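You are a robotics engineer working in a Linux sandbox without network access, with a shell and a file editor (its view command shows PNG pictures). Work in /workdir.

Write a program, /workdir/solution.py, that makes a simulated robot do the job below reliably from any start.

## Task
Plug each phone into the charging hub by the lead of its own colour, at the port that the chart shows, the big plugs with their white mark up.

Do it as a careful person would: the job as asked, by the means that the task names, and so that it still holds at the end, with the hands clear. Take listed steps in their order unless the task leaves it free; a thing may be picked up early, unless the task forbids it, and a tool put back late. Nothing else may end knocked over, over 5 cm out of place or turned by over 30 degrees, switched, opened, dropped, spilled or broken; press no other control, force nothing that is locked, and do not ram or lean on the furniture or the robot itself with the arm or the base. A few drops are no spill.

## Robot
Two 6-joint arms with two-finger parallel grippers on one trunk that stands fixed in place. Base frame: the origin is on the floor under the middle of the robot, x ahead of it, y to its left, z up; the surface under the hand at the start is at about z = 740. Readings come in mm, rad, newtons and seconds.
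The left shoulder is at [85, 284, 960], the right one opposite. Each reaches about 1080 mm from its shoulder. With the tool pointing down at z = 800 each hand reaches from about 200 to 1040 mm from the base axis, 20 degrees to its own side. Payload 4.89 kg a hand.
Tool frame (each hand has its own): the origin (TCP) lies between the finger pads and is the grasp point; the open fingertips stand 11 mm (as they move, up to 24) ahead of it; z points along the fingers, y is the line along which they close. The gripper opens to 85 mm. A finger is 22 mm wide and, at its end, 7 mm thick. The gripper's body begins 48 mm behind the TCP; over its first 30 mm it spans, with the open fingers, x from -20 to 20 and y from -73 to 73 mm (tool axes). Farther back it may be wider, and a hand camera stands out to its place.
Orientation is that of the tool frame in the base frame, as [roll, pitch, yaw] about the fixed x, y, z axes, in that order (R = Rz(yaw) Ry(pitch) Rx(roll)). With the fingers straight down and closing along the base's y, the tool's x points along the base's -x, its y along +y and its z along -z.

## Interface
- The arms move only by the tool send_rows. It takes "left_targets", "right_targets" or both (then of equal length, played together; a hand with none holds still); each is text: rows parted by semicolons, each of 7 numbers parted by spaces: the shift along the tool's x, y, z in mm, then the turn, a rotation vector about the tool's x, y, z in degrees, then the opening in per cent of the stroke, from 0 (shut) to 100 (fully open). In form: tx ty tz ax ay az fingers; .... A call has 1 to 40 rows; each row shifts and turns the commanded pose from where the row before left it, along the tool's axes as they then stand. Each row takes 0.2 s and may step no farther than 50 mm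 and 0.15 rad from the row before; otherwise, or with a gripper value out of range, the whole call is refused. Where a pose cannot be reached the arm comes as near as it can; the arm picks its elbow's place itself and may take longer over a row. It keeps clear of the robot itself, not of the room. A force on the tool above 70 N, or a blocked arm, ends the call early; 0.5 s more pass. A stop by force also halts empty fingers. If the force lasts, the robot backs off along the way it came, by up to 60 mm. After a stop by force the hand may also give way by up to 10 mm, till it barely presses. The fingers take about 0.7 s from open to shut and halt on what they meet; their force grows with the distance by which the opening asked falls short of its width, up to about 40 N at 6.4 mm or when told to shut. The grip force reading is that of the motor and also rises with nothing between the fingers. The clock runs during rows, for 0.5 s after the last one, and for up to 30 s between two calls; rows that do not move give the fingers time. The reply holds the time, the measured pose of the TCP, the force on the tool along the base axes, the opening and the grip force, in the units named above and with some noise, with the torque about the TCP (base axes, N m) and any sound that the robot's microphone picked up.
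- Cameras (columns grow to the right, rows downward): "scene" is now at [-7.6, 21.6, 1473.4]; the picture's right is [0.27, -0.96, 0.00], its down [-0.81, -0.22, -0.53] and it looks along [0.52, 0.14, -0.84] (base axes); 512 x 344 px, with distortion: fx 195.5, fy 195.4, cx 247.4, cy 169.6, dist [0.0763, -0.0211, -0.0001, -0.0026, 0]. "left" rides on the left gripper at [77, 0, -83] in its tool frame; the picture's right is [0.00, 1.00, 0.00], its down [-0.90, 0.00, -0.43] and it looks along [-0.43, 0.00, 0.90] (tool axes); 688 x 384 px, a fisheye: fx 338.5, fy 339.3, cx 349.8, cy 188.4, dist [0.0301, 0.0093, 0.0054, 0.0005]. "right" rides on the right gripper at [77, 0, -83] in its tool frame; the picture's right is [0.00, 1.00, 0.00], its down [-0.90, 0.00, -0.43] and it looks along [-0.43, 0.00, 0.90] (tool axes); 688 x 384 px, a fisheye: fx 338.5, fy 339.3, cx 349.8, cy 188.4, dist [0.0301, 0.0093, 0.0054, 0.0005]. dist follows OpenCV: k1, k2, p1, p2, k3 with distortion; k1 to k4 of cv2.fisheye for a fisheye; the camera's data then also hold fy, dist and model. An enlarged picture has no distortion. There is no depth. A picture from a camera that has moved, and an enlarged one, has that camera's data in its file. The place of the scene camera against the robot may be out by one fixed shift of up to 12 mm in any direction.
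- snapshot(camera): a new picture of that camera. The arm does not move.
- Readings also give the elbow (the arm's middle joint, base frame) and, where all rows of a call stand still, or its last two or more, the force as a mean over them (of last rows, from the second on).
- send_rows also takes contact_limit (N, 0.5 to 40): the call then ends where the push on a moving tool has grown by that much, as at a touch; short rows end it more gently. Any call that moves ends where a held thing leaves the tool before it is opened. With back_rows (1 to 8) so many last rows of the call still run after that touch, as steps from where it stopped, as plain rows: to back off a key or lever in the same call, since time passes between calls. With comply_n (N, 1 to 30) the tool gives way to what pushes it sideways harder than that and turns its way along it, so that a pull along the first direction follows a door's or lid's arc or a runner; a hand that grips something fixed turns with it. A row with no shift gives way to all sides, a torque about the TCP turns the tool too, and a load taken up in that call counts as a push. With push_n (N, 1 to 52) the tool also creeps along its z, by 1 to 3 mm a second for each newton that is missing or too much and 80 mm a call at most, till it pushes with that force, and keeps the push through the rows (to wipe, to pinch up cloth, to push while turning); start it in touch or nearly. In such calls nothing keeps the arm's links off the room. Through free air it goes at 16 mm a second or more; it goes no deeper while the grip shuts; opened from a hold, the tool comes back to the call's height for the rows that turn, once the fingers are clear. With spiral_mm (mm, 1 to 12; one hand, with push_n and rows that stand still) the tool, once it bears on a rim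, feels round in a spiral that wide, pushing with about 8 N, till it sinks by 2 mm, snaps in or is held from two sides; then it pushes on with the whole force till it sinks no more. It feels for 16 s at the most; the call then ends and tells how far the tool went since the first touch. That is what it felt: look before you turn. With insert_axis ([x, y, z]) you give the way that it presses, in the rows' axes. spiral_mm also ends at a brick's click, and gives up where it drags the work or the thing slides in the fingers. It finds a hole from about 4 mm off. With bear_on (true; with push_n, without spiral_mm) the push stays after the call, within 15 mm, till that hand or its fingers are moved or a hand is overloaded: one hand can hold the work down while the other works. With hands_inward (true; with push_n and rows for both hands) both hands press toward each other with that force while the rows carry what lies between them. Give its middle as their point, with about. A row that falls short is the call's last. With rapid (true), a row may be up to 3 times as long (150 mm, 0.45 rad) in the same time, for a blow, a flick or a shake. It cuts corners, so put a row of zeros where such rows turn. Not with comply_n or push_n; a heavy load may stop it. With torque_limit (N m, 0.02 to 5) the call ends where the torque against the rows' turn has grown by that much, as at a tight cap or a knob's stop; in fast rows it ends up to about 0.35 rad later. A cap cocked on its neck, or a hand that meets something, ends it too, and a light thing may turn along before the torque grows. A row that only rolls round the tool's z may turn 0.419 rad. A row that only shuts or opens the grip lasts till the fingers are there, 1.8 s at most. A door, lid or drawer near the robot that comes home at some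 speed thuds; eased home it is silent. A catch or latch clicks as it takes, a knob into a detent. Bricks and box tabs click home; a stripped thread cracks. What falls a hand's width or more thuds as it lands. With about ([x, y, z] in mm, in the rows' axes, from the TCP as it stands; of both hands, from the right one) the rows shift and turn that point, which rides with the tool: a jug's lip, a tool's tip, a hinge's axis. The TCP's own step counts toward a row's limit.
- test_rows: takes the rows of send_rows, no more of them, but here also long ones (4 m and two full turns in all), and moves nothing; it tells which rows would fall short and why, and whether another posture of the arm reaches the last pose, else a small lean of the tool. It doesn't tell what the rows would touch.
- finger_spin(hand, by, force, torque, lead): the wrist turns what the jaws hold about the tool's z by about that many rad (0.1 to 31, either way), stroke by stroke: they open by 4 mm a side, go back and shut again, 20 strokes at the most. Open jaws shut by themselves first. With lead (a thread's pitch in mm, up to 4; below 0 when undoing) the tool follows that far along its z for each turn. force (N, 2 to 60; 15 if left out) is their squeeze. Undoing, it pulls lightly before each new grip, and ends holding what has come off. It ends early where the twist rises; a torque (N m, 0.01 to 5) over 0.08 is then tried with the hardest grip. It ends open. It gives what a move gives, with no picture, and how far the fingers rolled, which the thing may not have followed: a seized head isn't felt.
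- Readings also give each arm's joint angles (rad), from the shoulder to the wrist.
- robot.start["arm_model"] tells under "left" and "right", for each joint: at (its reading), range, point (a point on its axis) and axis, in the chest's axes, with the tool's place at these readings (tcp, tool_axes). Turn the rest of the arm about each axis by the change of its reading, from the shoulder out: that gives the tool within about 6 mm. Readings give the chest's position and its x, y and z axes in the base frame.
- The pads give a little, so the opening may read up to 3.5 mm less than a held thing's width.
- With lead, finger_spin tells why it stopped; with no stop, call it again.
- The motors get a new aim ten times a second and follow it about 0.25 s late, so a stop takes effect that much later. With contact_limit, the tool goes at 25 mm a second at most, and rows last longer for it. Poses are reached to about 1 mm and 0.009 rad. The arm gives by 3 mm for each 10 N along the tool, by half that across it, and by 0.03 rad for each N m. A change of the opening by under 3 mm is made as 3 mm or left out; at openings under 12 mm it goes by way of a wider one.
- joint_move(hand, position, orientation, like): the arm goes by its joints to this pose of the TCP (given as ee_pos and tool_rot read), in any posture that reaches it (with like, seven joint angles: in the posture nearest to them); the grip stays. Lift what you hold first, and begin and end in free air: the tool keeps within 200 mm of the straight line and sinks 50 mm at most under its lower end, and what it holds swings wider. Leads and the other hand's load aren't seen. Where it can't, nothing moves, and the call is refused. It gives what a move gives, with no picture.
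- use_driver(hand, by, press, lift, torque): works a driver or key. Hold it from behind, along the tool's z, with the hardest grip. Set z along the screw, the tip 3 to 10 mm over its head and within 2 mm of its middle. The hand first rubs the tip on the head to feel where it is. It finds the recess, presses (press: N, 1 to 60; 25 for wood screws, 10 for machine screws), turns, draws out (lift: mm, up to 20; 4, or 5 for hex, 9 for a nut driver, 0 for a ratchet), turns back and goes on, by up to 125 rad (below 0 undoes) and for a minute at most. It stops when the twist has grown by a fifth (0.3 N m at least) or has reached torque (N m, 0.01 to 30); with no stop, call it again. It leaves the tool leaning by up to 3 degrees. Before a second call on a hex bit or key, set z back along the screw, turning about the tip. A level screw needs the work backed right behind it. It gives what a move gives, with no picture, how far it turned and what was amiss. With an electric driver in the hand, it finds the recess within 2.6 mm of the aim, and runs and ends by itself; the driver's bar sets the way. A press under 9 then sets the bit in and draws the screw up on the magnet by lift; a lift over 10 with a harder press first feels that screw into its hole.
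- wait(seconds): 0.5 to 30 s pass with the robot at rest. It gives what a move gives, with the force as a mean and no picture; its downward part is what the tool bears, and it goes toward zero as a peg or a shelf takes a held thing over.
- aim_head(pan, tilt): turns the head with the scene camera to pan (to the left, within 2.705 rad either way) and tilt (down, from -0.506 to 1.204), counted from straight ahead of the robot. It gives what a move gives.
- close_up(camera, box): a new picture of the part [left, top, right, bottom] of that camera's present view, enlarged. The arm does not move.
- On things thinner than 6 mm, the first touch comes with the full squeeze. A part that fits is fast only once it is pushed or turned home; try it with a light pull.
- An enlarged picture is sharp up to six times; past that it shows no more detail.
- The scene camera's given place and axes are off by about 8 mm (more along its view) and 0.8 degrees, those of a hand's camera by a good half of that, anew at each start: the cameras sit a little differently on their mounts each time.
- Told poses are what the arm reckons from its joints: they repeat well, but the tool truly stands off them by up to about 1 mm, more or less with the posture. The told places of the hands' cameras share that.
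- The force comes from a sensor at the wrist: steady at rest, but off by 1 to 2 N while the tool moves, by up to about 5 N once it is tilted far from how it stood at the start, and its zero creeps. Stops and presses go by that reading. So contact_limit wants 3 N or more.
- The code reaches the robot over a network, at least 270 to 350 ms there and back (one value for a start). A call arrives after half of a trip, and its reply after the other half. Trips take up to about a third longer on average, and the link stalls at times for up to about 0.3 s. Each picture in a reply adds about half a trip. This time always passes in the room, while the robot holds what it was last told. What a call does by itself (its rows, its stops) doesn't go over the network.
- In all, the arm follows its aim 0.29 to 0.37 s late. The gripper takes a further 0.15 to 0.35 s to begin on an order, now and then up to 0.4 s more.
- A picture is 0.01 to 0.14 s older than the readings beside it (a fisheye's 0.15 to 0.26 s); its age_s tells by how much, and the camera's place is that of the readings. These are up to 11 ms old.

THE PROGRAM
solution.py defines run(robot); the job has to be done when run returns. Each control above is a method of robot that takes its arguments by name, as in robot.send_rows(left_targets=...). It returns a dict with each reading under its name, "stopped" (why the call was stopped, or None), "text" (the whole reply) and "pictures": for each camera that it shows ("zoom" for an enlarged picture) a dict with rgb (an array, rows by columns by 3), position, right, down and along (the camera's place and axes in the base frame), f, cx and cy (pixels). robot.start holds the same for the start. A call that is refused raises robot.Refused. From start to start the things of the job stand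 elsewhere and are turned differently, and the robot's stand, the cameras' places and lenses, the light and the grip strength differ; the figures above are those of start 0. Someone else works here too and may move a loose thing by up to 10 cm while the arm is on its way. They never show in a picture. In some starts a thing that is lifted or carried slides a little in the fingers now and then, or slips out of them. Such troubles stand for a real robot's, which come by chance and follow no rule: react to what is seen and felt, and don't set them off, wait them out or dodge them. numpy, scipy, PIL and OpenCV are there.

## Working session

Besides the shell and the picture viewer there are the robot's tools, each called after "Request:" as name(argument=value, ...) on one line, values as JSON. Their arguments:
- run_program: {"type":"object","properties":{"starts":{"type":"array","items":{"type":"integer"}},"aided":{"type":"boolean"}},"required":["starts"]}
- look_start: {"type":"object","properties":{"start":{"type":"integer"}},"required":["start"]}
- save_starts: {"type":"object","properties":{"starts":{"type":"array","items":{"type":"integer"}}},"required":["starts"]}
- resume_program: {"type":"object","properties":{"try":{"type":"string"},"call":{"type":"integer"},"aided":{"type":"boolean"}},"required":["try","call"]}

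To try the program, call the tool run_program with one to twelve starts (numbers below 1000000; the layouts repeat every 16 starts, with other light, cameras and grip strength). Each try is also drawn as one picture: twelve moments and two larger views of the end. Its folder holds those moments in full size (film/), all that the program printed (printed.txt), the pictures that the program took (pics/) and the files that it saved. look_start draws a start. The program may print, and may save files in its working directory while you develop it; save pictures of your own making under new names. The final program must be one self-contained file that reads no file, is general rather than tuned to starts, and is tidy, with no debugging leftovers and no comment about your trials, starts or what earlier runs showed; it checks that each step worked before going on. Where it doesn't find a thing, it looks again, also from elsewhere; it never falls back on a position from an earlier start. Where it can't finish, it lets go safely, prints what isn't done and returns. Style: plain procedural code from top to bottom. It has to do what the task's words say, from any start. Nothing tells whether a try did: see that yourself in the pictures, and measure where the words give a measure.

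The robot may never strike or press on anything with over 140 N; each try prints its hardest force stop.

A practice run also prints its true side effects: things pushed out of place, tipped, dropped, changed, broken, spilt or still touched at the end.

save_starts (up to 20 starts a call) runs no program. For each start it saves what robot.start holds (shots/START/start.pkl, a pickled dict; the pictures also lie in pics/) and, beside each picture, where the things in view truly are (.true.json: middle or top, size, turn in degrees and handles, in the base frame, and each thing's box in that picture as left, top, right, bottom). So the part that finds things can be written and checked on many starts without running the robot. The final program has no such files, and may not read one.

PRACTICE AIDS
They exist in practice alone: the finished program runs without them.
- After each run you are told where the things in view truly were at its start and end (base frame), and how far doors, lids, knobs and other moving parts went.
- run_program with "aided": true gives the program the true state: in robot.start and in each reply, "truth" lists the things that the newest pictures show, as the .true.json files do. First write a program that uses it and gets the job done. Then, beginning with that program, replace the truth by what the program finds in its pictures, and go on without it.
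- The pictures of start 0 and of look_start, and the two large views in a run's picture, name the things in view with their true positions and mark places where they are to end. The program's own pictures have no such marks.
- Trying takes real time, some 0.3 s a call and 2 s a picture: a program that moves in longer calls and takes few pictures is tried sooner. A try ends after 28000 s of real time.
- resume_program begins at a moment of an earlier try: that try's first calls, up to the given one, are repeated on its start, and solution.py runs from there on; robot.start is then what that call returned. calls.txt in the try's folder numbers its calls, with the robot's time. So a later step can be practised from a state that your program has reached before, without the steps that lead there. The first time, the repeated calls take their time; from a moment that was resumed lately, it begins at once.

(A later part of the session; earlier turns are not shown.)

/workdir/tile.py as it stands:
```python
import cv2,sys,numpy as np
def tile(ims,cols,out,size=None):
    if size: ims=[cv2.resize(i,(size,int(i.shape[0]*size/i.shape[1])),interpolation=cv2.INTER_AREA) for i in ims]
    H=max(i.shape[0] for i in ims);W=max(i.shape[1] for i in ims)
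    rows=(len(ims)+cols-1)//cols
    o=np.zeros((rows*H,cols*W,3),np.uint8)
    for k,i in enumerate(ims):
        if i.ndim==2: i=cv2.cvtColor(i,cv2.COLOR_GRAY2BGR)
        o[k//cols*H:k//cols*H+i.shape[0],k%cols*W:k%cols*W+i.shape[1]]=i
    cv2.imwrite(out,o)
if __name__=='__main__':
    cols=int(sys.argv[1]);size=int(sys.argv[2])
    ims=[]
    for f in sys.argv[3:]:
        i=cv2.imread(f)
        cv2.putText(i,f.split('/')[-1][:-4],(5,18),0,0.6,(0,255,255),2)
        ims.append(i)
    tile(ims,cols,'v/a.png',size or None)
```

```bash
cd /workdir; grep wall runs/*/printed.txt; f=(runs/006*/pics/*zoom.png runs/009*/pics/*zoom.png); python3 tile.py 5 400 ${f[@]}
```

```text
runs/006_start1/printed.txt:wall 1798423755.5435326
runs/006_start1/printed.txt:wall 1798423781.79275
runs/006_start2/printed.txt:wall 1798423738.8769424
runs/006_start2/printed.txt:wall 1798423765.3551354
runs/006_start3/printed.txt:wall 1798423755.651164
runs/006_start3/printed.txt:wall 1798423782.679732
runs/006_start6/printed.txt:wall 1798423738.857713
runs/006_start6/printed.txt:wall 1798423767.0315511
runs/006_start7/printed.txt:wall 1798423738.8764045
runs/006_start7/printed.txt:wall 1798423766.3033106
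runs/006_start9/printed.txt:wall 1798423738.8549228
runs/006_start9/printed.txt:wall 1798423766.7905867[ WARN:0@0.796] global loadsave.cpp:275 findDecoder imread_('runs/009*/pics/*zoom.png'): can't open/read file: check file path/integrity
Traceback (most recent call last):
  File "/workdir/tile.py", line 18, in <module>
    tile(ims,cols,'v/a.png',size or None)
    ~~~~^^^^^^^^^^^^^^^^^^^^^^^^^^^^^^^^^
  File "/workdir/tile.py", line 3, in tile
    if size: ims=[cv2.resize(i,(size,int(i.shape[0]*size/i.shape[1])),interpolation=cv2.INTER_AREA) for i in ims]
                                         ^^^^^^^
AttributeError: 'NoneType' object has no attribute 'shape'
```

View /workdir/v/a.png

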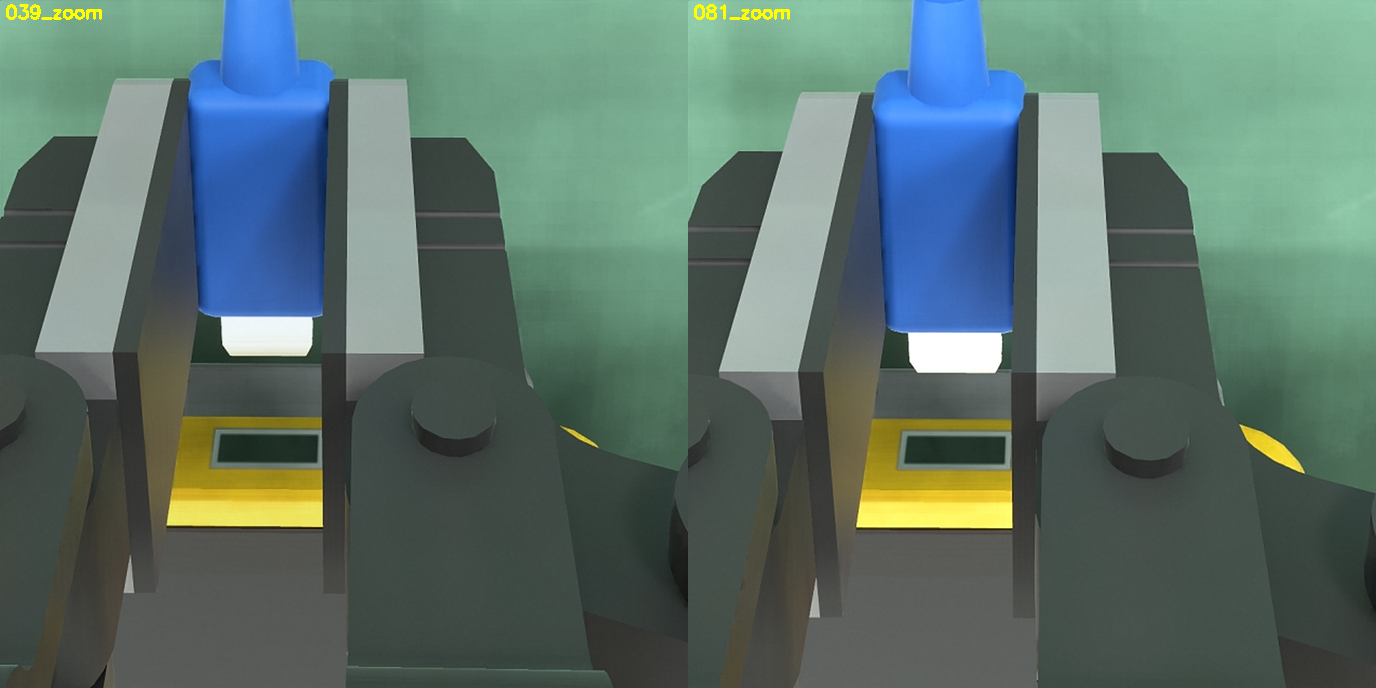

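```bash
cd /workdir; f=(runs/006_start3/pics/*zoom.png runs/006_start6/pics/*zoom.png); python3 tile.py 5 400 ${f[@]}
```

```text
(no output)
```

View /workdir/v/a.png

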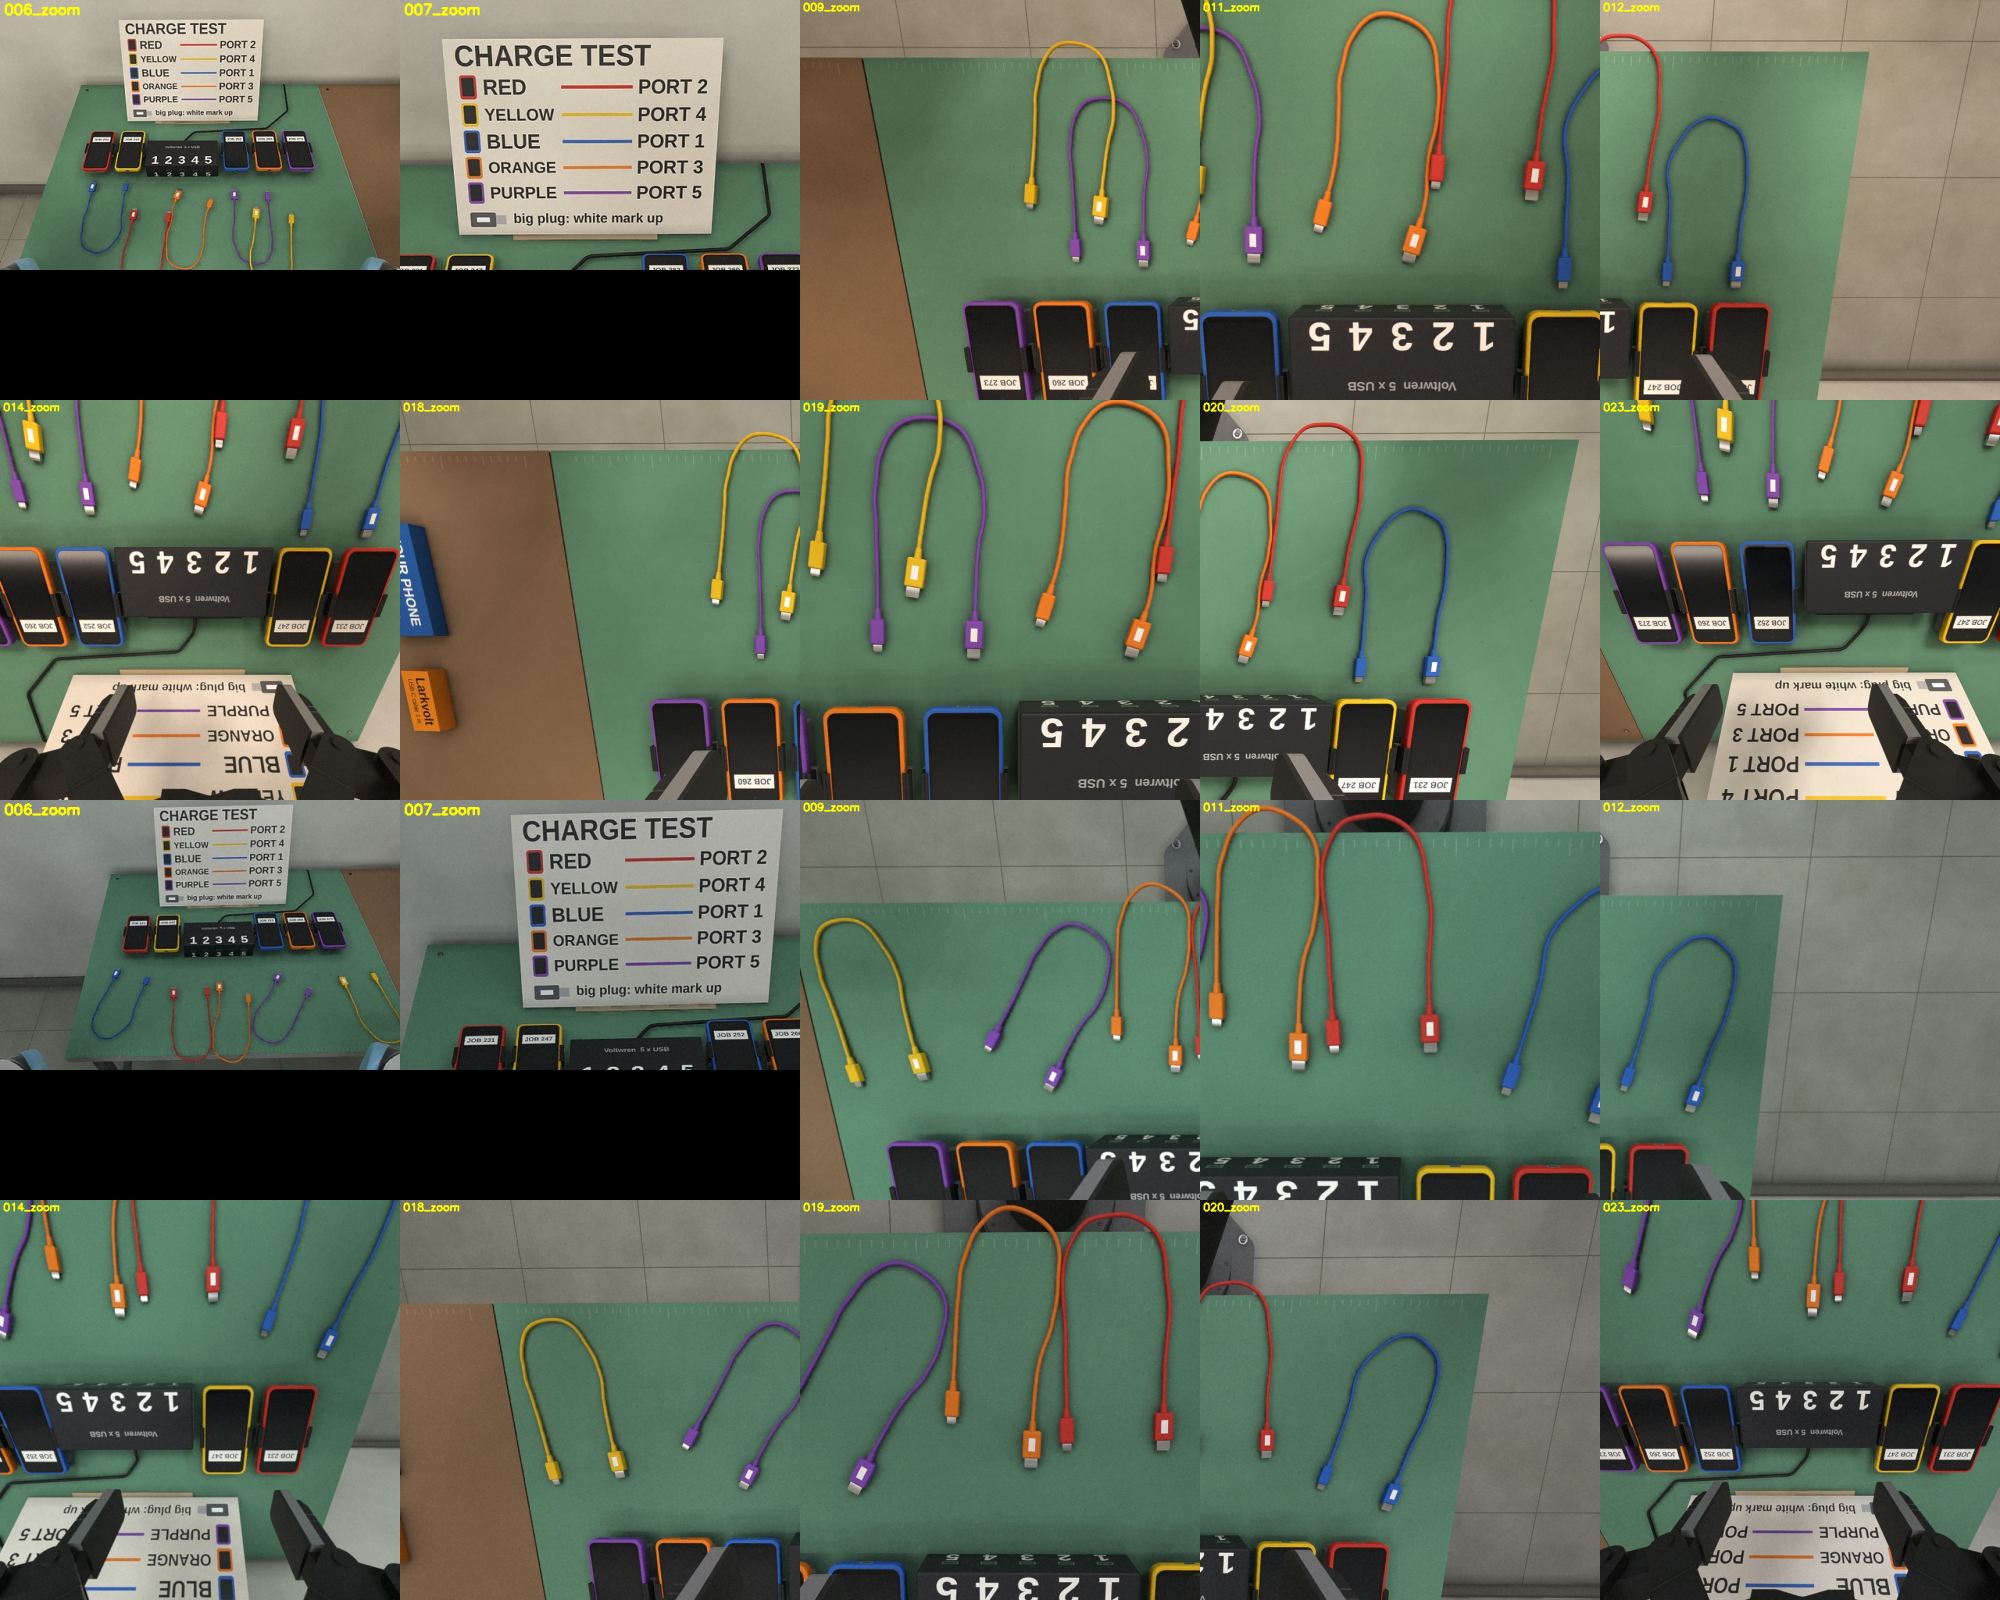

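```bash
cd /workdir; cat > col.py <<'E'
import pickle,cv2,numpy as np,glob
np.set_printoptions(precision=2,suppress=True,linewidth=170)
def hs(im):
    h=cv2.cvtColor(im.astype(np.float32)/255,cv2.COLOR_RGB2HSV);return h
rows=[]
def one(im,name):
    h=hs(im);H,S,V=h[...,0],h[...,1],h[...,2]
    mat=(H>100)&(H<175)&(S>.15)&(V>.15)
    m=np.median(im[mat],0)
    out=f'{name} mat {m/m[1]} {m[1]:.0f} h{np.median(H[mat]):.0f} s{np.median(S[mat]):.2f} |'
    for n,a,b,s in(('r',-25,14,.55),('o',14,38,.68),('y',38,70,.55),('b',195,245,.45),('p',250,310,.35),('brown',10,45,-1)):
        HH=np.where(H>330,H-360,H)
        k=(HH>a)&(HH<b)&(V>.25)&((S>s) if s>0 else (S>.35)&(S<.65))
        k=cv2.erode(k.astype(np.uint8),np.ones((3,3) if s>0 else (15,15)))>0
        if k.sum()>10: out+=f' {n} {np.percentile(HH[k],5):.0f}..{np.percentile(HH[k],95):.0f} s{np.median(S[k]):.2f}'
    print(out)
for i in range(16):
    s=pickle.load(open(f'shots/{i}/start.pkl','rb'))
    for c in ('left','right'): one(s['pictures'][c]['rgb'],f'{i}{c[0]}')
for f in sorted(glob.glob('runs/006*/log.pkl')):
    L=pickle.load(open(f,'rb'))
    for k in (1,3,7): one(L[k]['rgb'],f[9:15]+L[k]['cam'][0])
E
python3 col.py
```

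```text
0l mat [0.69 1.   0.83] 148 h147 s0.32 | r 3..5 s0.68 o 27..30 s0.78 y 49..55 s0.72 b 215..218 s0.69 p 267..272 s0.54 brown 30..32 s0.39
0r mat [0.7  1.   0.82] 142 h144 s0.31 | r 3..5 s0.72 o 28..32 s0.80 y 48..52 s0.72 b 215..219 s0.70 p 270..273 s0.49 brown 29..32 s0.40
1l mat [0.71 1.   0.8 ] 150 h139 s0.28 | r 4..6 s0.68 o 25..29 s0.88 y 48..55 s0.62 b 213..218 s0.66 p 271..278 s0.51 brown 31..33 s0.44
1r mat [0.71 1.   0.77] 150 h134 s0.29 | r 4..7 s0.74 o 27..32 s0.80 y 47..52 s0.71 b 212..217 s0.69 p 274..279 s0.48 brown 30..34 s0.45
2l mat [0.72 1.   0.8 ] 113 h137 s0.28 | r 2..6 s0.69 o 24..27 s0.81 y 43..48 s0.71 b 214..222 s0.59 p 273..278 s0.50 brown 26..30 s0.44
2r mat [0.73 1.   0.78] 124 h130 s0.27 | r 3..6 s0.75 o 25..29 s0.82 y 43..46 s0.76 b 215..220 s0.67 p 278..282 s0.50 brown 26..28 s0.46
3l mat [0.77 1.   0.76] 174 h117 s0.24 | r 4..7 s0.70 o 23..28 s0.88 y 43..60 s0.67 b 214..220 s0.61 p 283..290 s0.49 brown 26..29 s0.49
3r mat [0.73 1.   0.77] 147 h127 s0.26 | r 4..6 s0.74 o 26..31 s0.81 y 45..52 s0.73 b 214..219 s0.69 p 279..283 s0.46 brown 27..30 s0.46
4l mat [0.73 1.   0.77] 146 h131 s0.28 | r 4..7 s0.69 o 25..29 s0.90 y 48..56 s0.64 b 214..217 s0.64 p 276..281 s0.51 brown 31..34 s0.45
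4r mat [0.72 1.   0.77] 162 h131 s0.28 | r 4..7 s0.71 o 27..33 s0.80 y 47..52 s0.69 b 212..217 s0.68 p 276..281 s0.46 brown 30..34 s0.45
5l mat [0.7 1.  0.8] 145 h141 s0.30 | r 3..5 s0.69 o 26..28 s0.87 y 46..53 s0.69 b 215..220 s0.61 p 272..275 s0.49 brown 28..31 s0.42
5r mat [0.72 1.   0.76] 127 h130 s0.28 | r 4..7 s0.74 o 26..30 s0.82 y 45..48 s0.80 b 214..218 s0.66 p 278..281 s0.48 brown 29..31 s0.47
6l mat [0.68 1.   0.81] 151 h146 s0.32 | r 2..5 s0.68 o 26..30 s0.79 y 49..56 s0.70 b 213..219 s0.68 p 266..272 s0.52 brown 29..34 s0.39
6r mat [0.71 1.   0.82] 147 h143 s0.29 | r 2..5 s0.73 o 26..31 s0.80 y 46..49 s0.74 b 214..220 s0.70 p 270..276 s0.50 brown 26..31 s0.42
7l mat [0.69 1.   0.83] 139 h148 s0.31 | r 2..4 s0.69 o 26..29 s0.78 y 47..53 s0.70 b 215..220 s0.66 p 267..273 s0.53 brown 28..31 s0.38
7r mat [0.7  1.   0.82] 129 h145 s0.30 | r 2..5 s0.72 o 26..30 s0.80 y 45..48 s0.74 b 215..220 s0.67 p 270..273 s0.51 brown 27..29 s0.40
8l mat [0.67 1.   0.81] 127 h147 s0.33 | r 3..4 s0.67 o 26..30 s0.81 y 48..54 s0.71 b 214..218 s0.65 p 265..270 s0.53
8r mat [0.68 1.   0.81] 127 h146 s0.32 | r 2..5 s0.70 o 28..32 s0.82 y 48..51 s0.78 b 214..219 s0.69 p 268..272 s0.49 brown 29..33 s0.40
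9l mat [0.71 1.   0.81] 147 h141 s0.29 | r 2..6 s0.69 o 25..29 s0.87 y 48..54 s0.69 b 214..219 s0.67 p 272..277 s0.50 brown 29..33 s0.41
9r mat [0.71 1.   0.83] 145 h144 s0.29 | r 2..6 s0.70 o 27..33 s0.76 y 47..52 s0.71 b 214..220 s0.68 p 269..274 s0.49 brown 28..32 s0.40
10l mat [0.67 1.   0.84] 141 h150 s0.32 | r 2..4 s0.64 o 26..28 s0.85 y 46..53 s0.68 b 215..220 s0.63 p 266..268 s0.48
10r mat [0.71 1.   0.83] 155 h144 s0.29 | r 3..6 s0.70 o 27..32 s0.80 y 46..54 s0.73 b 213..218 s0.69 p 271..276 s0.49 brown 28..33 s0.41
11l mat [0.74 1.   0.81] 163 h135 s0.26 | r 3..5 s0.66 o 23..30 s0.87 y 43..52 s0.68 b 215..219 s0.66 p 278..280 s0.46
11r mat [0.7  1.   0.85] 158 h149 s0.30 | r 2..5 s0.71 o 27..32 s0.84 y 46..52 s0.70 b 214..219 s0.69 p 269..273 s0.48 brown 28..32 s0.38
12l mat [0.69 1.   0.83] 141 h147 s0.31 | r 2..4 s0.65 o 25..32 s0.85 y 45..50 s0.69 b 214..219 s0.64 p 267..271 s0.52
12r mat [0.68 1.   0.85] 117 h152 s0.32 | r 2..4 s0.73 o 27..32 s0.81 y 47..50 s0.74 b 216..220 s0.74 p 267..271 s0.52 brown 26..31 s0.38
13l mat [0.69 1.   0.79] 116 h140 s0.31 | r 2..6 s0.70 o 25..28 s0.89 y 45..49 s0.71 b 215..220 s0.63 p 270..275 s0.52 brown 28..33 s0.42
13r mat [0.67 1.   0.81] 127 h145 s0.34 | r 3..6 s0.74 o 27..32 s0.81 y 48..51 s0.77 b 214..219 s0.65 p 266..270 s0.50 brown 31..35 s0.39
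14l mat [0.69 1.   0.8 ] 173 h143 s0.31 | r 3..6 s0.66 o 26..31 s0.84 y 48..58 s0.66 b 214..219 s0.61 p 268..274 s0.52 brown 30..33 s0.39
14r mat [0.67 1.   0.81] 124 h145 s0.32 | o 27..32 s0.83 y 48..50 s0.82 b 214..219 s0.65 p 269..272 s0.49 brown 29..33 s0.40
15l mat [0.73 1.   0.74] 151 h123 s0.27 | r 5..7 s0.73 o 25..28 s0.87 y 46..54 s0.67 b 214..219 s0.59 p 278..284 s0.44
15r mat [0.73 1.   0.76] 172 h126 s0.27 | r 5..7 s0.71 o 27..35 s0.78 y 45..57 s0.68 b 213..217 s0.65 p 279..283 s0.46 brown 30..33 s0.46
start1s mat [0.68 1.   0.79] 136 h140 s0.32 | r 3..6 s0.69 o 28..29 s0.83 y 48..53 s0.79 b 210..218 s0.66 p 267..273 s0.49 brown 29..35 s0.42
start1l mat [0.7  1.   0.78] 120 h136 s0.30 | r 3..5 s0.73 o 26..28 s0.81 y 45..49 s0.82 b 216..219 s0.69 p 271..277 s0.52 brown 29..31 s0.44
start1r mat [0.7  1.   0.76] 128 h133 s0.30 | o 26..29 s0.82 y 45..49 s0.81 b 214..219 s0.68 p 271..278 s0.51 brown 29..33 s0.45
start2s mat [0.68 1.   0.84] 116 h148 s0.32 | r 2..4 s0.72 o 27..28 s0.83 y 47..49 s0.78 b 213..220 s0.72 p 267..270 s0.55 brown 28..31 s0.38
start2l mat [0.71 1.   0.8 ] 111 h138 s0.28 | o 24..26 s0.81 y 43..47 s0.82 b 216..221 s0.69 p 271..277 s0.54 brown 25..30 s0.43
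start2r mat [0.73 1.   0.79] 103 h131 s0.27 | o 24..29 s0.88 y 43..45 s0.81 b 215..219 s0.73 p 275..280 s0.53 brown 26..29 s0.46
start3s mat [0.71 1.   0.76] 119 h131 s0.28 | r 3..6 s0.74 o 26..28 s0.86 y 45..49 s0.70 b 215..218 s0.65 p 276..279 s0.51 brown 27..31 s0.46
start3l mat [0.75 1.   0.75] 126 h117 s0.25 | o 24..26 s0.84 y 42..44 s0.82 b 216..220 s0.64 p 283..289 s0.50 brown 25..29 s0.50
start3r mat [0.73 1.   0.76] 130 h128 s0.27 | o 25..30 s0.88 y 44..46 s0.81 b 213..217 s0.71 p 277..281 s0.52 brown 27..30 s0.47
start6s mat [0.67 1.   0.82] 102 h148 s0.34 | r 2..5 s0.71 o 26..29 s0.82 y 47..50 s0.80 b 213..219 s0.72 p 265..270 s0.55 brown 28..34 s0.39
start6l mat [0.67 1.   0.81] 129 h145 s0.33 | r 2..5 s0.69 o 26..28 s0.79 y 47..51 s0.79 b 215..219 s0.70 p 266..272 s0.53 brown 29..34 s0.39
start6r mat [0.7  1.   0.81] 118 h142 s0.30 | o 25..28 s0.84 y 44..48 s0.80 b 216..221 s0.70 p 269..275 s0.54 brown 25..31 s0.41
start7s mat [0.68 1.   0.87] 120 h155 s0.33 | r 1..3 s0.68 o 26..32 s0.85 y 47..49 s0.77 b 214..221 s0.69 p 263..268 s0.54
start7l mat [0.69 1.   0.83] 116 h147 s0.31 | o 25..28 s0.87 y 45..47 s0.77 b 215..221 s0.70 p 266..271 s0.54 brown 27..30 s0.40
start7r mat [0.7  1.   0.83] 128 h145 s0.30 | o 26..30 s0.85 y 45..47 s0.77 b 215..217 s0.74 p 268..272 s0.54 brown 27..29 s0.40
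start9s mat [0.69 1.   0.81] 158 h144 s0.31 | r 2..4 s0.66 o 27..29 s0.82 y 48..54 s0.72 b 212..220 s0.62 p 267..272 s0.51 brown 29..31 s0.40
start9l mat [0.69 1.   0.79] 119 h139 s0.31 | o 26..28 s0.81 y 46..49 s0.80 b 216..220 s0.69 p 270..276 s0.53 brown 27..32 s0.43
start9r mat [0.69 1.   0.81] 118 h143 s0.31 | o 26..31 s0.85 y 46..48 s0.79 b 214..218 s0.74 p 268..274 s0.54 brown 26..31 s0.42
```

```bash
cd /workdir; mkdir -p src; cat > src/a_head.py <<'E'
"""Plug each phone into the charging hub by the lead of its own colour.

The chart is read with the head camera. Each hand camera is calibrated on the
numbers on the hub. Then the plugs are moved one at a time: look at the socket,
look at the plug, grip it, carry it, measure it in the fingers, push it home.

Lengths are in mm and angles in degrees. A pose is a pair (point, axes), with
the axes as columns. A plug's x axis runs toward its tongue and its z axis
through the white mark. The row frame has its origin on the mat under the
hub's middle socket, x into the sockets and y to the left.
"""
import cv2
import numpy as np
from scipy.ndimage import binary_fill_holes, map_coordinates
from scipy.optimize import least_squares, linear_sum_assignment
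from scipy.spatial.transform import Rotation

HANDS = ("left", "right")
SIDE = {"left": 1, "right": -1}
UP = np.array([0.0, 0.0, 1.0])
FINGERS_DOWN = np.diag([-1.0, 1.0, -1.0])
TIP_AHEAD = 23.8          # fingertips ahead of the TCP, nearly shut
FINGER_WIDTH = 22.0
FINGER_THICKNESS = 7.0
STROKE = 85.0
REACH = 890.0             # from an arm's first axis, with the fingers down

# Hue from, hue to, least saturation.
COLOURS = {"red": (-25, 15, 0.45), "orange": (15, 38, 0.58), "yellow": (38, 70, 0.45),
           "blue": (195, 245, 0.42), "purple": (250, 310, 0.30)}
LABEL = {name: i + 1 for i, name in enumerate(COLOURS)}
MAT_TINT = np.array([0.70, 1.0, 0.81])
MAT_HEIGHT = 740.0

HUB_HEIGHT = 55.0
HUB_HALF_WIDTH = 97.0
PORT_PITCH = 36.0
DIGITS_BEHIND = 17.5      # numbers on the hub's top, behind its face
SOCKET_HEIGHT = 31.0
PHONE_TOP = 36.5
PHONE_HALF = (71.0, 35.0)

# Half sizes of the body, length of the tongue, half sizes of the socket's rim.
PLUGS = {"big": {"half": np.array([13.0, 8.5, 4.55]), "tongue": 9.0, "rim": (7.0, 3.15)},
         "small": {"half": np.array([12.0, 6.5, 4.05]), "tongue": 6.6, "rim": (5.15, 2.25)}}
MATE = {"big": "small", "small": "big"}
EDGE_RADIUS = 2.1
SLEEVE = (9.0, 3.43, 2.6)  # length and radii of the sleeve behind the body
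CORD_RADIUS = 2.0
MARK_HALF = (6.05, 3.03)


# ---------------------------------------------------------------- geometry

def axes_of(yaw=0.0, pitch=0.0, roll=0.0):
    """Axes whose x is turned left by yaw and raised by pitch."""
    return Rotation.from_euler("ZYX", [yaw, -pitch, roll], degrees=True).as_matrix()


def angles_of(axes):
    yaw, pitch, roll = Rotation.from_matrix(axes).as_euler("ZYX", degrees=True)
    return yaw, -pitch, roll


def wrapped(angle):
    return (angle + 180.0) % 360.0 - 180.0


def unit(vector):
    return vector / np.linalg.norm(vector)


def chained(outer, inner):
    return outer[0] + outer[1] @ inner[0], outer[1] @ inner[1]


def inverse(pose):
    return -pose[1].T @ pose[0], pose[1].T


def from_frame(pose, points):
    return pose[0] + np.asarray(points, float) @ pose[1].T


def to_frame(pose, points):
    return (np.asarray(points, float) - pose[0]) @ pose[1]


def nudged(pose, change):
    """The pose shifted and turned (rotation vector, degrees) along its own axes."""
    turn = Rotation.from_rotvec(change[3:6], degrees=True).as_matrix()
    return chained(pose, (np.asarray(change[:3], float), turn))


def grid_of(half_x, half_y, step):
    """Plane coordinates of a picture that has x upward and y to the left."""
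    x = -np.arange(-round(half_x / step), round(half_x / step) + 1) * step
    y = -np.arange(-round(half_y / step), round(half_y / step) + 1) * step
    return np.stack(np.broadcast_arrays(x[:, None], y[None, :], 0.0), axis=-1)

E
cat > src/b_see.py <<'E'

# ---------------------------------------------------------------- pictures

def view_of(picture, mount):
    """An enlarged picture with its colours evened out and its camera's pose."""
    left, _, right = np.linalg.svd(np.array([picture[k] for k in ("right", "down", "along")]).T)
    told = np.array(picture["position"], float), left @ right
    rgb = picture["rgb"].astype(np.float32) / 255
    hue, saturation, value = cv2.split(cv2.cvtColor(rgb, cv2.COLOR_RGB2HSV))
    mat = (hue > 100) & (hue < 175) & (saturation > 0.15) & (value > 0.25) & (value < 0.9)
    if mat.mean() > 0.08:
        tint = np.median(rgb[mat], axis=0)
        rgb = rgb * np.clip(MAT_TINT * tint[1] / tint, 0.88, 1.12).astype(np.float32)
    return {"rgb": rgb, "labels": colour_labels(rgb), "told": told, "pose": nudged(told, mount),
            "f": picture["f"], "centre": np.array([picture["cx"], picture["cy"]])}


def colour_labels(rgb):
    hue, saturation, value = cv2.split(cv2.cvtColor(cv2.GaussianBlur(rgb, (0, 0), 0.7), cv2.COLOR_RGB2HSV))
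    hue = np.where(hue > 330, hue - 360, hue)
    labels = np.zeros(hue.shape, np.uint8)
    for name, (low, high, least) in COLOURS.items():
        mask = (hue >= low) & (hue < high) & (saturation > least) & (value * saturation > 0.09)
        labels[cv2.morphologyEx(mask.astype(np.uint8), cv2.MORPH_OPEN, np.ones((2, 2)), anchor=(0, 0)) > 0] = LABEL[name]
    return labels


def project(view, points):
    local = to_frame(view["pose"], points)
    return local[..., :2] / np.maximum(local[..., 2:], 1.0) * view["f"] + view["centre"]


def flattened(view, image, plane, grid):
    """The image as it lies on a plane, and where the view covers that plane."""
    pixels = project(view, from_frame(plane, grid)).astype(np.float32)
    size = np.array(image.shape[1::-1])
    covered = ((pixels >= 0) & (pixels <= size - 1)).all(axis=-1)
    mode = cv2.INTER_NEAREST if image.dtype == np.uint8 else cv2.INTER_LINEAR
    return cv2.remap(image, pixels[..., 0], pixels[..., 1], mode), covered


def crossing(views, points):
    """The point where the cameras' rays through these points meet, and by how much they miss it."""
    origins = [view["pose"][0] for view in views]
    across = [np.eye(3) - np.outer(unit(p - o), unit(p - o)) for o, p in zip(origins, points)]
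    point = np.linalg.solve(sum(across), sum(a @ o for a, o in zip(across, origins)))
    return point, max(np.linalg.norm(a @ (point - o)) for a, o in zip(across, origins))


def best_match(image, pattern):
    """Best correlation of the pattern, and its offset (up, left) from the image's middle in pixels."""
    scores = cv2.matchTemplate(image.astype(np.float32), pattern.astype(np.float32), cv2.TM_CCOEFF_NORMED)
    peak = np.array(np.unravel_index(np.argmax(scores), scores.shape))
    offset = (np.array(scores.shape) - 1) / 2 - peak
    for axis, line in enumerate((scores[:, peak[1]], scores[peak[0], :])):
        if 0 < peak[axis] < len(line) - 1:
            before, top, after = line[peak[axis] - 1:peak[axis] + 2]
            offset[axis] -= 0.5 * (before - after) / min(before - 2 * top + after, -1e-9)
    return float(scores.max()), offset


def find_pattern(view, image, plane, reach, yaws, pattern, step):
    """Slide and turn a pattern over a plane. Gives the best score and the pattern's pose."""
    grid = grid_of(*((np.array(pattern.shape) - 1) / 2 * step + reach), step)
    best = -1.0, plane
    for yaw in yaws:
        turned = nudged(plane, [0, 0, 0, 0, 0, yaw])
        score, offset = best_match(flattened(view, image, turned, grid)[0], pattern)
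        if score > best[0]:
            best = score, (from_frame(turned, [*(offset * step), 0]), turned[1])
    return best


# ---------------------------------------------------------------- hub, phones and chart

def find_digits(view, plane, reach, yaws):
    """Pose of the row of five white numbers on the hub's black top, or None."""
    x, y, _ = np.moveaxis(grid_of(18, 92, 2.0), -1, 0)
    pattern = (abs(x) < 12) & (abs((y + PORT_PITCH / 2) % PORT_PITCH - PORT_PITCH / 2) < 8) & (abs(y) < 85)
    white = view["rgb"].min(axis=2)
    blur = 2.5 * view["f"] / np.linalg.norm(plane[0] - view["pose"][0])
    pattern = cv2.GaussianBlur(pattern.astype(np.float32), (0, 0), 1.2)
    score, pose = find_pattern(view, cv2.GaussianBlur(white, (0, 0), blur), plane, np.array(reach), yaws, pattern, 2.0)
    return pose if score > 0.62 else None


def glyph_of(mask):
    rows, columns = np.nonzero(mask)
    box = mask[rows.min():rows.max() + 1, columns.min():columns.max() + 1].astype(np.float32)
    glyph = cv2.GaussianBlur(cv2.resize(box, (20, 28), interpolation=cv2.INTER_AREA), (0, 0), 1.0).ravel()
    return unit(glyph - glyph.mean())


def hub_digits(view, plane):
    """Middle, foot and shape of each number on the hub, from left to right; None unless all five show."""
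    grid = grid_of(17, 92, 0.2)
    white, covered = flattened(view, view["rgb"].min(axis=2), plane, grid)
    bright = white > np.percentile(white[covered], [30, 95]).mean()
    count, parts, stats, _ = cv2.connectedComponentsWithStats(bright.astype(np.uint8))
    inside = cv2.erode(covered.astype(np.uint8), np.ones((5, 5)), borderValue=0) > 0
    digits = []
    for part in np.argsort(stats[:, 0]):
        mask = parts == part
        if part and 100 < stats[part, 4] * 0.04 < 400 and inside[mask].all():
            middle = grid[mask].mean(axis=0)
            foot = [grid[mask][:, 0].min(), middle[1], 0]
            digits.append((from_frame(plane, middle), from_frame(plane, foot), glyph_of(mask)))
    return digits if len(digits) == 5 else None


def fit_mount(views, sightings):
    """The camera's error on its mount that makes all views agree on where the five numbers are."""
    pixels = [project(view, points) for view, points in zip(views, sightings)]

    def misfit(x):
        errors = [x[:3] / 50, x[3:6] / 5]
        for view, seen in zip(views, pixels):
            points = x[6:].reshape(5, 3)
            moved = dict(view, pose=nudged(view["told"], x[:6]))
            scale = np.linalg.norm(points[2] - view["told"][0]) / view["f"]
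            errors.append((project(moved, points) - seen).ravel() * scale)
        return np.concatenate(errors)

    fit = least_squares(misfit, np.r_[np.zeros(6), np.mean(sightings, axis=0).ravel()], method="lm")
    return fit.x[:6], fit.x[6:].reshape(5, 3), float(np.sqrt(np.mean(fit.fun ** 2)))


def find_phone(view, colour, row):
    """Pose of the socket in the near end of the phone with a rim of this colour, or None."""
    mask = (view["labels"] == LABEL[colour]).astype(np.float32)
    plane = nudged(row, [PHONE_HALF[0], 0, PHONE_TOP, 0, 0, 0])
    stages = (2.0, 2.0, (70, 430), range(-12, 13, 6)), (0.5, 1.0, (6, 6), np.arange(-4, 4.1, 0.5))
    for step, blur, reach, yaws in stages:
        x, y, _ = np.moveaxis(abs(grid_of(PHONE_HALF[0] + 6, PHONE_HALF[1] + 6, step)), -1, 0)
        depth = np.hypot(np.maximum(x - PHONE_HALF[0] + 11, 0), np.maximum(y - PHONE_HALF[1] + 11, 0)) - 11
        pattern = np.exp(-0.5 * ((depth + 1.5) / (1 + blur)) ** 2)
        sigma = blur * view["f"] / np.linalg.norm(plane[0] - view["pose"][0])
        score, plane = find_pattern(view, cv2.GaussianBlur(mask, (0, 0), sigma), plane, np.array(reach), yaws, pattern, step)
    if score < 0.55:
        return None
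    return nudged(plane, [-PHONE_HALF[0], 0, SOCKET_HEIGHT - PHONE_TOP, 0, 0, 0])


def find_rim(view, socket, kind, reach):
    """Where the light rim of an empty socket appears on the socket's face, or None."""
    half_y, half_z = PLUGS[kind]["rim"]
    z, y, _ = np.moveaxis(abs(grid_of(half_z + 1.5, half_y + 1.5, 0.1)), -1, 0)
    pattern = np.exp(-0.5 * (np.maximum(y - half_y, z - half_z) / 0.4) ** 2)
    face = socket[0], socket[1][:, [2, 1, 0]] * [1, 1, -1]
    white = view["rgb"].min(axis=2)
    size = 2 * int(1.2 * view["f"] / np.linalg.norm(socket[0] - view["pose"][0])) + 1
    lines = cv2.morphologyEx(white, cv2.MORPH_TOPHAT, np.ones((size, size)))
    score, pose = find_pattern(view, lines, face, np.array([reach, reach]), [0], pattern, 0.1)
    return pose[0] if score > 0.5 else None


def chart_line(view, colour):
    """The two ends of the chart's straight line of this colour, or None."""
    count, parts = cv2.connectedComponents((view["labels"] == LABEL[colour]).astype(np.uint8))
    white = view["rgb"].min(axis=2)
    best = None
    for part in range(1, count):
        points = np.argwhere(parts == part)[:, ::-1]
        middle = points.mean(axis=0)
        _, spread, directions = np.linalg.svd(points - middle, full_matrices=False)
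        if len(points) < 60 or spread[0] < 8 * spread[1]:
            continue
        along = (points - middle) @ directions[0]
        ends = middle + np.outer([along.min(), along.max()], directions[0])
        beside = middle + np.outer([-0.1, 0.1], directions[1]) * np.ptp(along)
        on_paper = map_coordinates(white, beside.T[::-1], order=1).min() > 0.75 * np.percentile(white, 90)
        if on_paper and (best is None or np.ptp(along) > np.linalg.norm(best[1] - best[0])):
            best = ends
    return best


def read_chart(view, glyphs):
    """For each colour, which of the hub's numbers ends its line of the chart; None if unsure."""
    lines = [chart_line(view, colour) for colour in COLOURS]
    if any(line is None for line in lines):
        return None
    up = np.sign(view["pose"][1][2, 1])
    lines = np.array([line[np.argsort(-up * line[:, 0])] for line in lines])
    column = np.linalg.svd(lines[:, 1] - lines[:, 1].mean(axis=0))[2][0]
    column *= -up * np.sign(column[1])
    grey = view["rgb"].mean(axis=2)
    likeness = []
    for start, end in lines:
        right, down = (end - start) / 300, column * np.linalg.norm(end - start) / 300
        strip = cv2.warpAffine(grey, np.c_[right, down, end - 55 * down], (400, 110),
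                               flags=cv2.INTER_CUBIC | cv2.WARP_INVERSE_MAP, borderMode=cv2.BORDER_REPLICATE)
        ink = strip < np.percentile(strip[:, 20:250], [4, 80]).mean()
        count, parts, stats, _ = cv2.connectedComponentsWithStats(ink.astype(np.uint8))
        letters = [i for i in range(1, count) if 25 < stats[i, 3] < 90 and stats[i, 1] > 0
                   and stats[i, 1] + stats[i, 3] < 110 and stats[i, 0] + stats[i, 2] < 400]
        if len(letters) < 3:
            return None
        likeness.append(np.array(glyphs) @ glyph_of(parts == max(letters, key=lambda i: stats[i, 0])))
    likeness = np.array(likeness)
    rows, ports = linear_sum_assignment(-likeness)
    if (likeness.argmax(axis=1) != ports).any() or likeness[rows, ports].min() < 0.6:
        return None
    return dict(zip(COLOURS, ports))

E
cat > t1.py <<'E'
import pickle,glob,time
exec(open('src/a_head.py').read()+open('src/b_see.py').read())
np.set_printoptions(precision=2,suppress=True,linewidth=170)
Z=np.zeros(6)
for f in sorted(glob.glob('runs/006*/log.pkl')):
    L=pickle.load(open(f,'rb'));t=time.time()
    v=view_of(L[1],Z)
    plane=(np.array([640,0,795.]),np.eye(3))
    p=find_digits(v,plane,(200,350),range(-24,25,4))
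    print(f,p[0],angles_of(p[1])[0],time.time()-t)
    v=view_of(L[6],Z)
    p=find_digits(v,p,(35,35),range(-4,5,2));print(' hand',p[0],angles_of(p[1])[0])
    d=hub_digits(v,p)
    print(' ',read_chart(view_of(L[2],Z),[x[2] for x in d]),read_chart(view_of(L[1],Z),[x[2] for x in d]))
    row=nudged(p,[-17.5,0,-55,0,0,0])
    t=time.time()
    for c in COLOURS:
        s=find_phone(v,c,row)
        print('  ',c,None if s is None else (to_frame(row,s[0]),angles_of(s[1])[0].round(1)),end='')
    print(time.time()-t)
L=pickle.load(open('runs/003_start0/log.pkl','rb'))
V=[view_of(p,Z) for p in L if p['tag']=='hub']
p=(np.array([647,100,795.]),np.eye(3))
for it in range(2):
    D=[hub_digits(v,find_digits(v,p,(20,20),[0])) for v in V];print([d is not None for d in D])
    m,P,e=fit_mount([v for v,d in zip(V,D) if d],[np.array([x[0] for x in d]) for d in D if d]);print(m,P,e)
    for v in V: v['pose']=nudged(v['told'],m)
V=[view_of(p,m) for p in L if p['tag']=='phone']
s=(np.array([631,251,770.]),np.eye(3))
pts=[find_rim(v,s,'small',6) for v in V];print(pts,crossing(V,pts))
E
python3 t1.py
```

```text
runs/006_start1/log.pkl [593.44 -47.62 795.  ] 0.0 0.1259934902191162
 hand [596.99 -47.52 795.  ] 0.0
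  {'red': np.int64(1), 'orange': np.int64(2), 'yellow': np.int64(3), 'blue': np.int64(0), 'purple': np.int64(4)} None
   red None   orange None   yellow None   blue None   purple None0.5418977737426758
runs/006_start2/log.pkl [577.42   4.61 795.  ] 0.0 0.09084796905517578
 hand [602.53  -0.83 795.  ] 2.0
  {'red': np.int64(1), 'orange': np.int64(2), 'yellow': np.int64(3), 'blue': np.int64(0), 'purple': np.int64(4)} None
   red None   orange None   yellow None   blue None   purple None0.5531599521636963
runs/006_start3/log.pkl [547.    51.72 795.  ] 0.0 0.08915519714355469
 hand [549.18  52.26 795.  ] 0.0
  {'red': np.int64(1), 'orange': np.int64(2), 'yellow': np.int64(3), 'blue': np.int64(0), 'purple': np.int64(4)} None
   red None   orange None   yellow None   blue None   purple None0.54518723487854
runs/006_start6/log.pkl [620.12 -55.29 795.  ] 4.0 0.09367680549621582
 hand [597.61 -51.6  795.  ] 0.0
  {'red': np.int64(1), 'orange': np.int64(2), 'yellow': np.int64(3), 'blue': np.int64(0), 'purple': np.int64(4)} None
   red None   orange None   yellow None   blue None   purple None0.5514194965362549
runs/006_start7/log.pkl [597.37 100.64 795.  ] 0.0 0.10410046577453613
 hand [591.18 103.61 795.  ] 2.0
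  {'red': np.int64(1), 'orange': np.int64(2), 'yellow': np.int64(3), 'blue': np.int64(0), 'purple': np.int64(4)} None
   red None   orange None   yellow None   blue None   purple None0.599083662033081
runs/006_start9/log.pkl [539.47  44.03 795.  ] 0.0 0.09777688980102539
 hand [548.89  48.02 795.  ] 0.0
  None None
   red None   orange None   yellow None   blue None   purple None0.5550296306610107
[True, True, True, True, False, True, True]
[ 8.01  2.35  1.17  0.04 -0.12 -0.14] [[646.57 172.16 794.13]
 [647.31 136.12 794.11]
 [647.78  99.31 794.13]
 [647.49  63.08 794.12]
 [648.09  28.5  794.12]] 0.07750273765025419
[True, True, True, True, False, True, True]
[ 7.97  2.44  0.81  0.05 -0.1  -0.22] [[646.58 172.28 794.07]
 [647.2  136.15 794.13]
 [647.77  99.29 794.16]
 [647.48  62.99 794.22]
 [648.12  28.36 794.23]] 0.07766477992747522
[array([631.  , 250.16, 769.35]), array([631.  , 251.13, 767.96]), array([631.  , 249.31, 767.29])] (array([629.41, 249.99, 770.58]), np.float64(0.10018645818361134))
```

```bash
cd /workdir; cat > t2.py <<'E'
import pickle,glob,time
from tile import tile
exec(open('src/a_head.py').read()+open('src/b_see.py').read().replace("    if score < 0.55:","    print(score,plane[0])\n    if score < 0.55:"))
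Z=np.zeros(6)
L=pickle.load(open('runs/006_start9/log.pkl','rb'))
v=view_of(L[6],Z)
row=(np.array([531,48,740.]),np.eye(3))
find_phone(v,'yellow',row)
a=flattened(v,v['rgb'],nudged(row,[71,0,36.5,0,0,0]),grid_of(150,430,1))[0]
b=flattened(v,v['labels'],nudged(row,[71,0,36.5,0,0,0]),grid_of(150,430,1))[0]
c=view_of(L[2],Z)
tile([np.clip(a[...,::-1]*255,0,255).astype(np.uint8),b*50,L[2]['rgb'][...,::-1],c['labels']*50],2,'v/a.png')
print([chart_line(c,k) for k in COLOURS])
E
python3 t2.py
```

```text
6.00697935837502e-10 [527.80839525  95.46586252 776.5       ]
[array([[211.99975375, 112.0072801 ],
       [301.00024439, 111.98520288]]), array([[298.00602384, 214.34750321],
       [214.99629812, 215.78644597]]), array([[211.99623106, 147.48627639],
       [300.006167  , 146.84058987]]), array([[214. , 181.5],
       [300. , 181.5]]), array([[214.99785397, 247.15525303],
       [298.99985228, 246.94185089]])]
```

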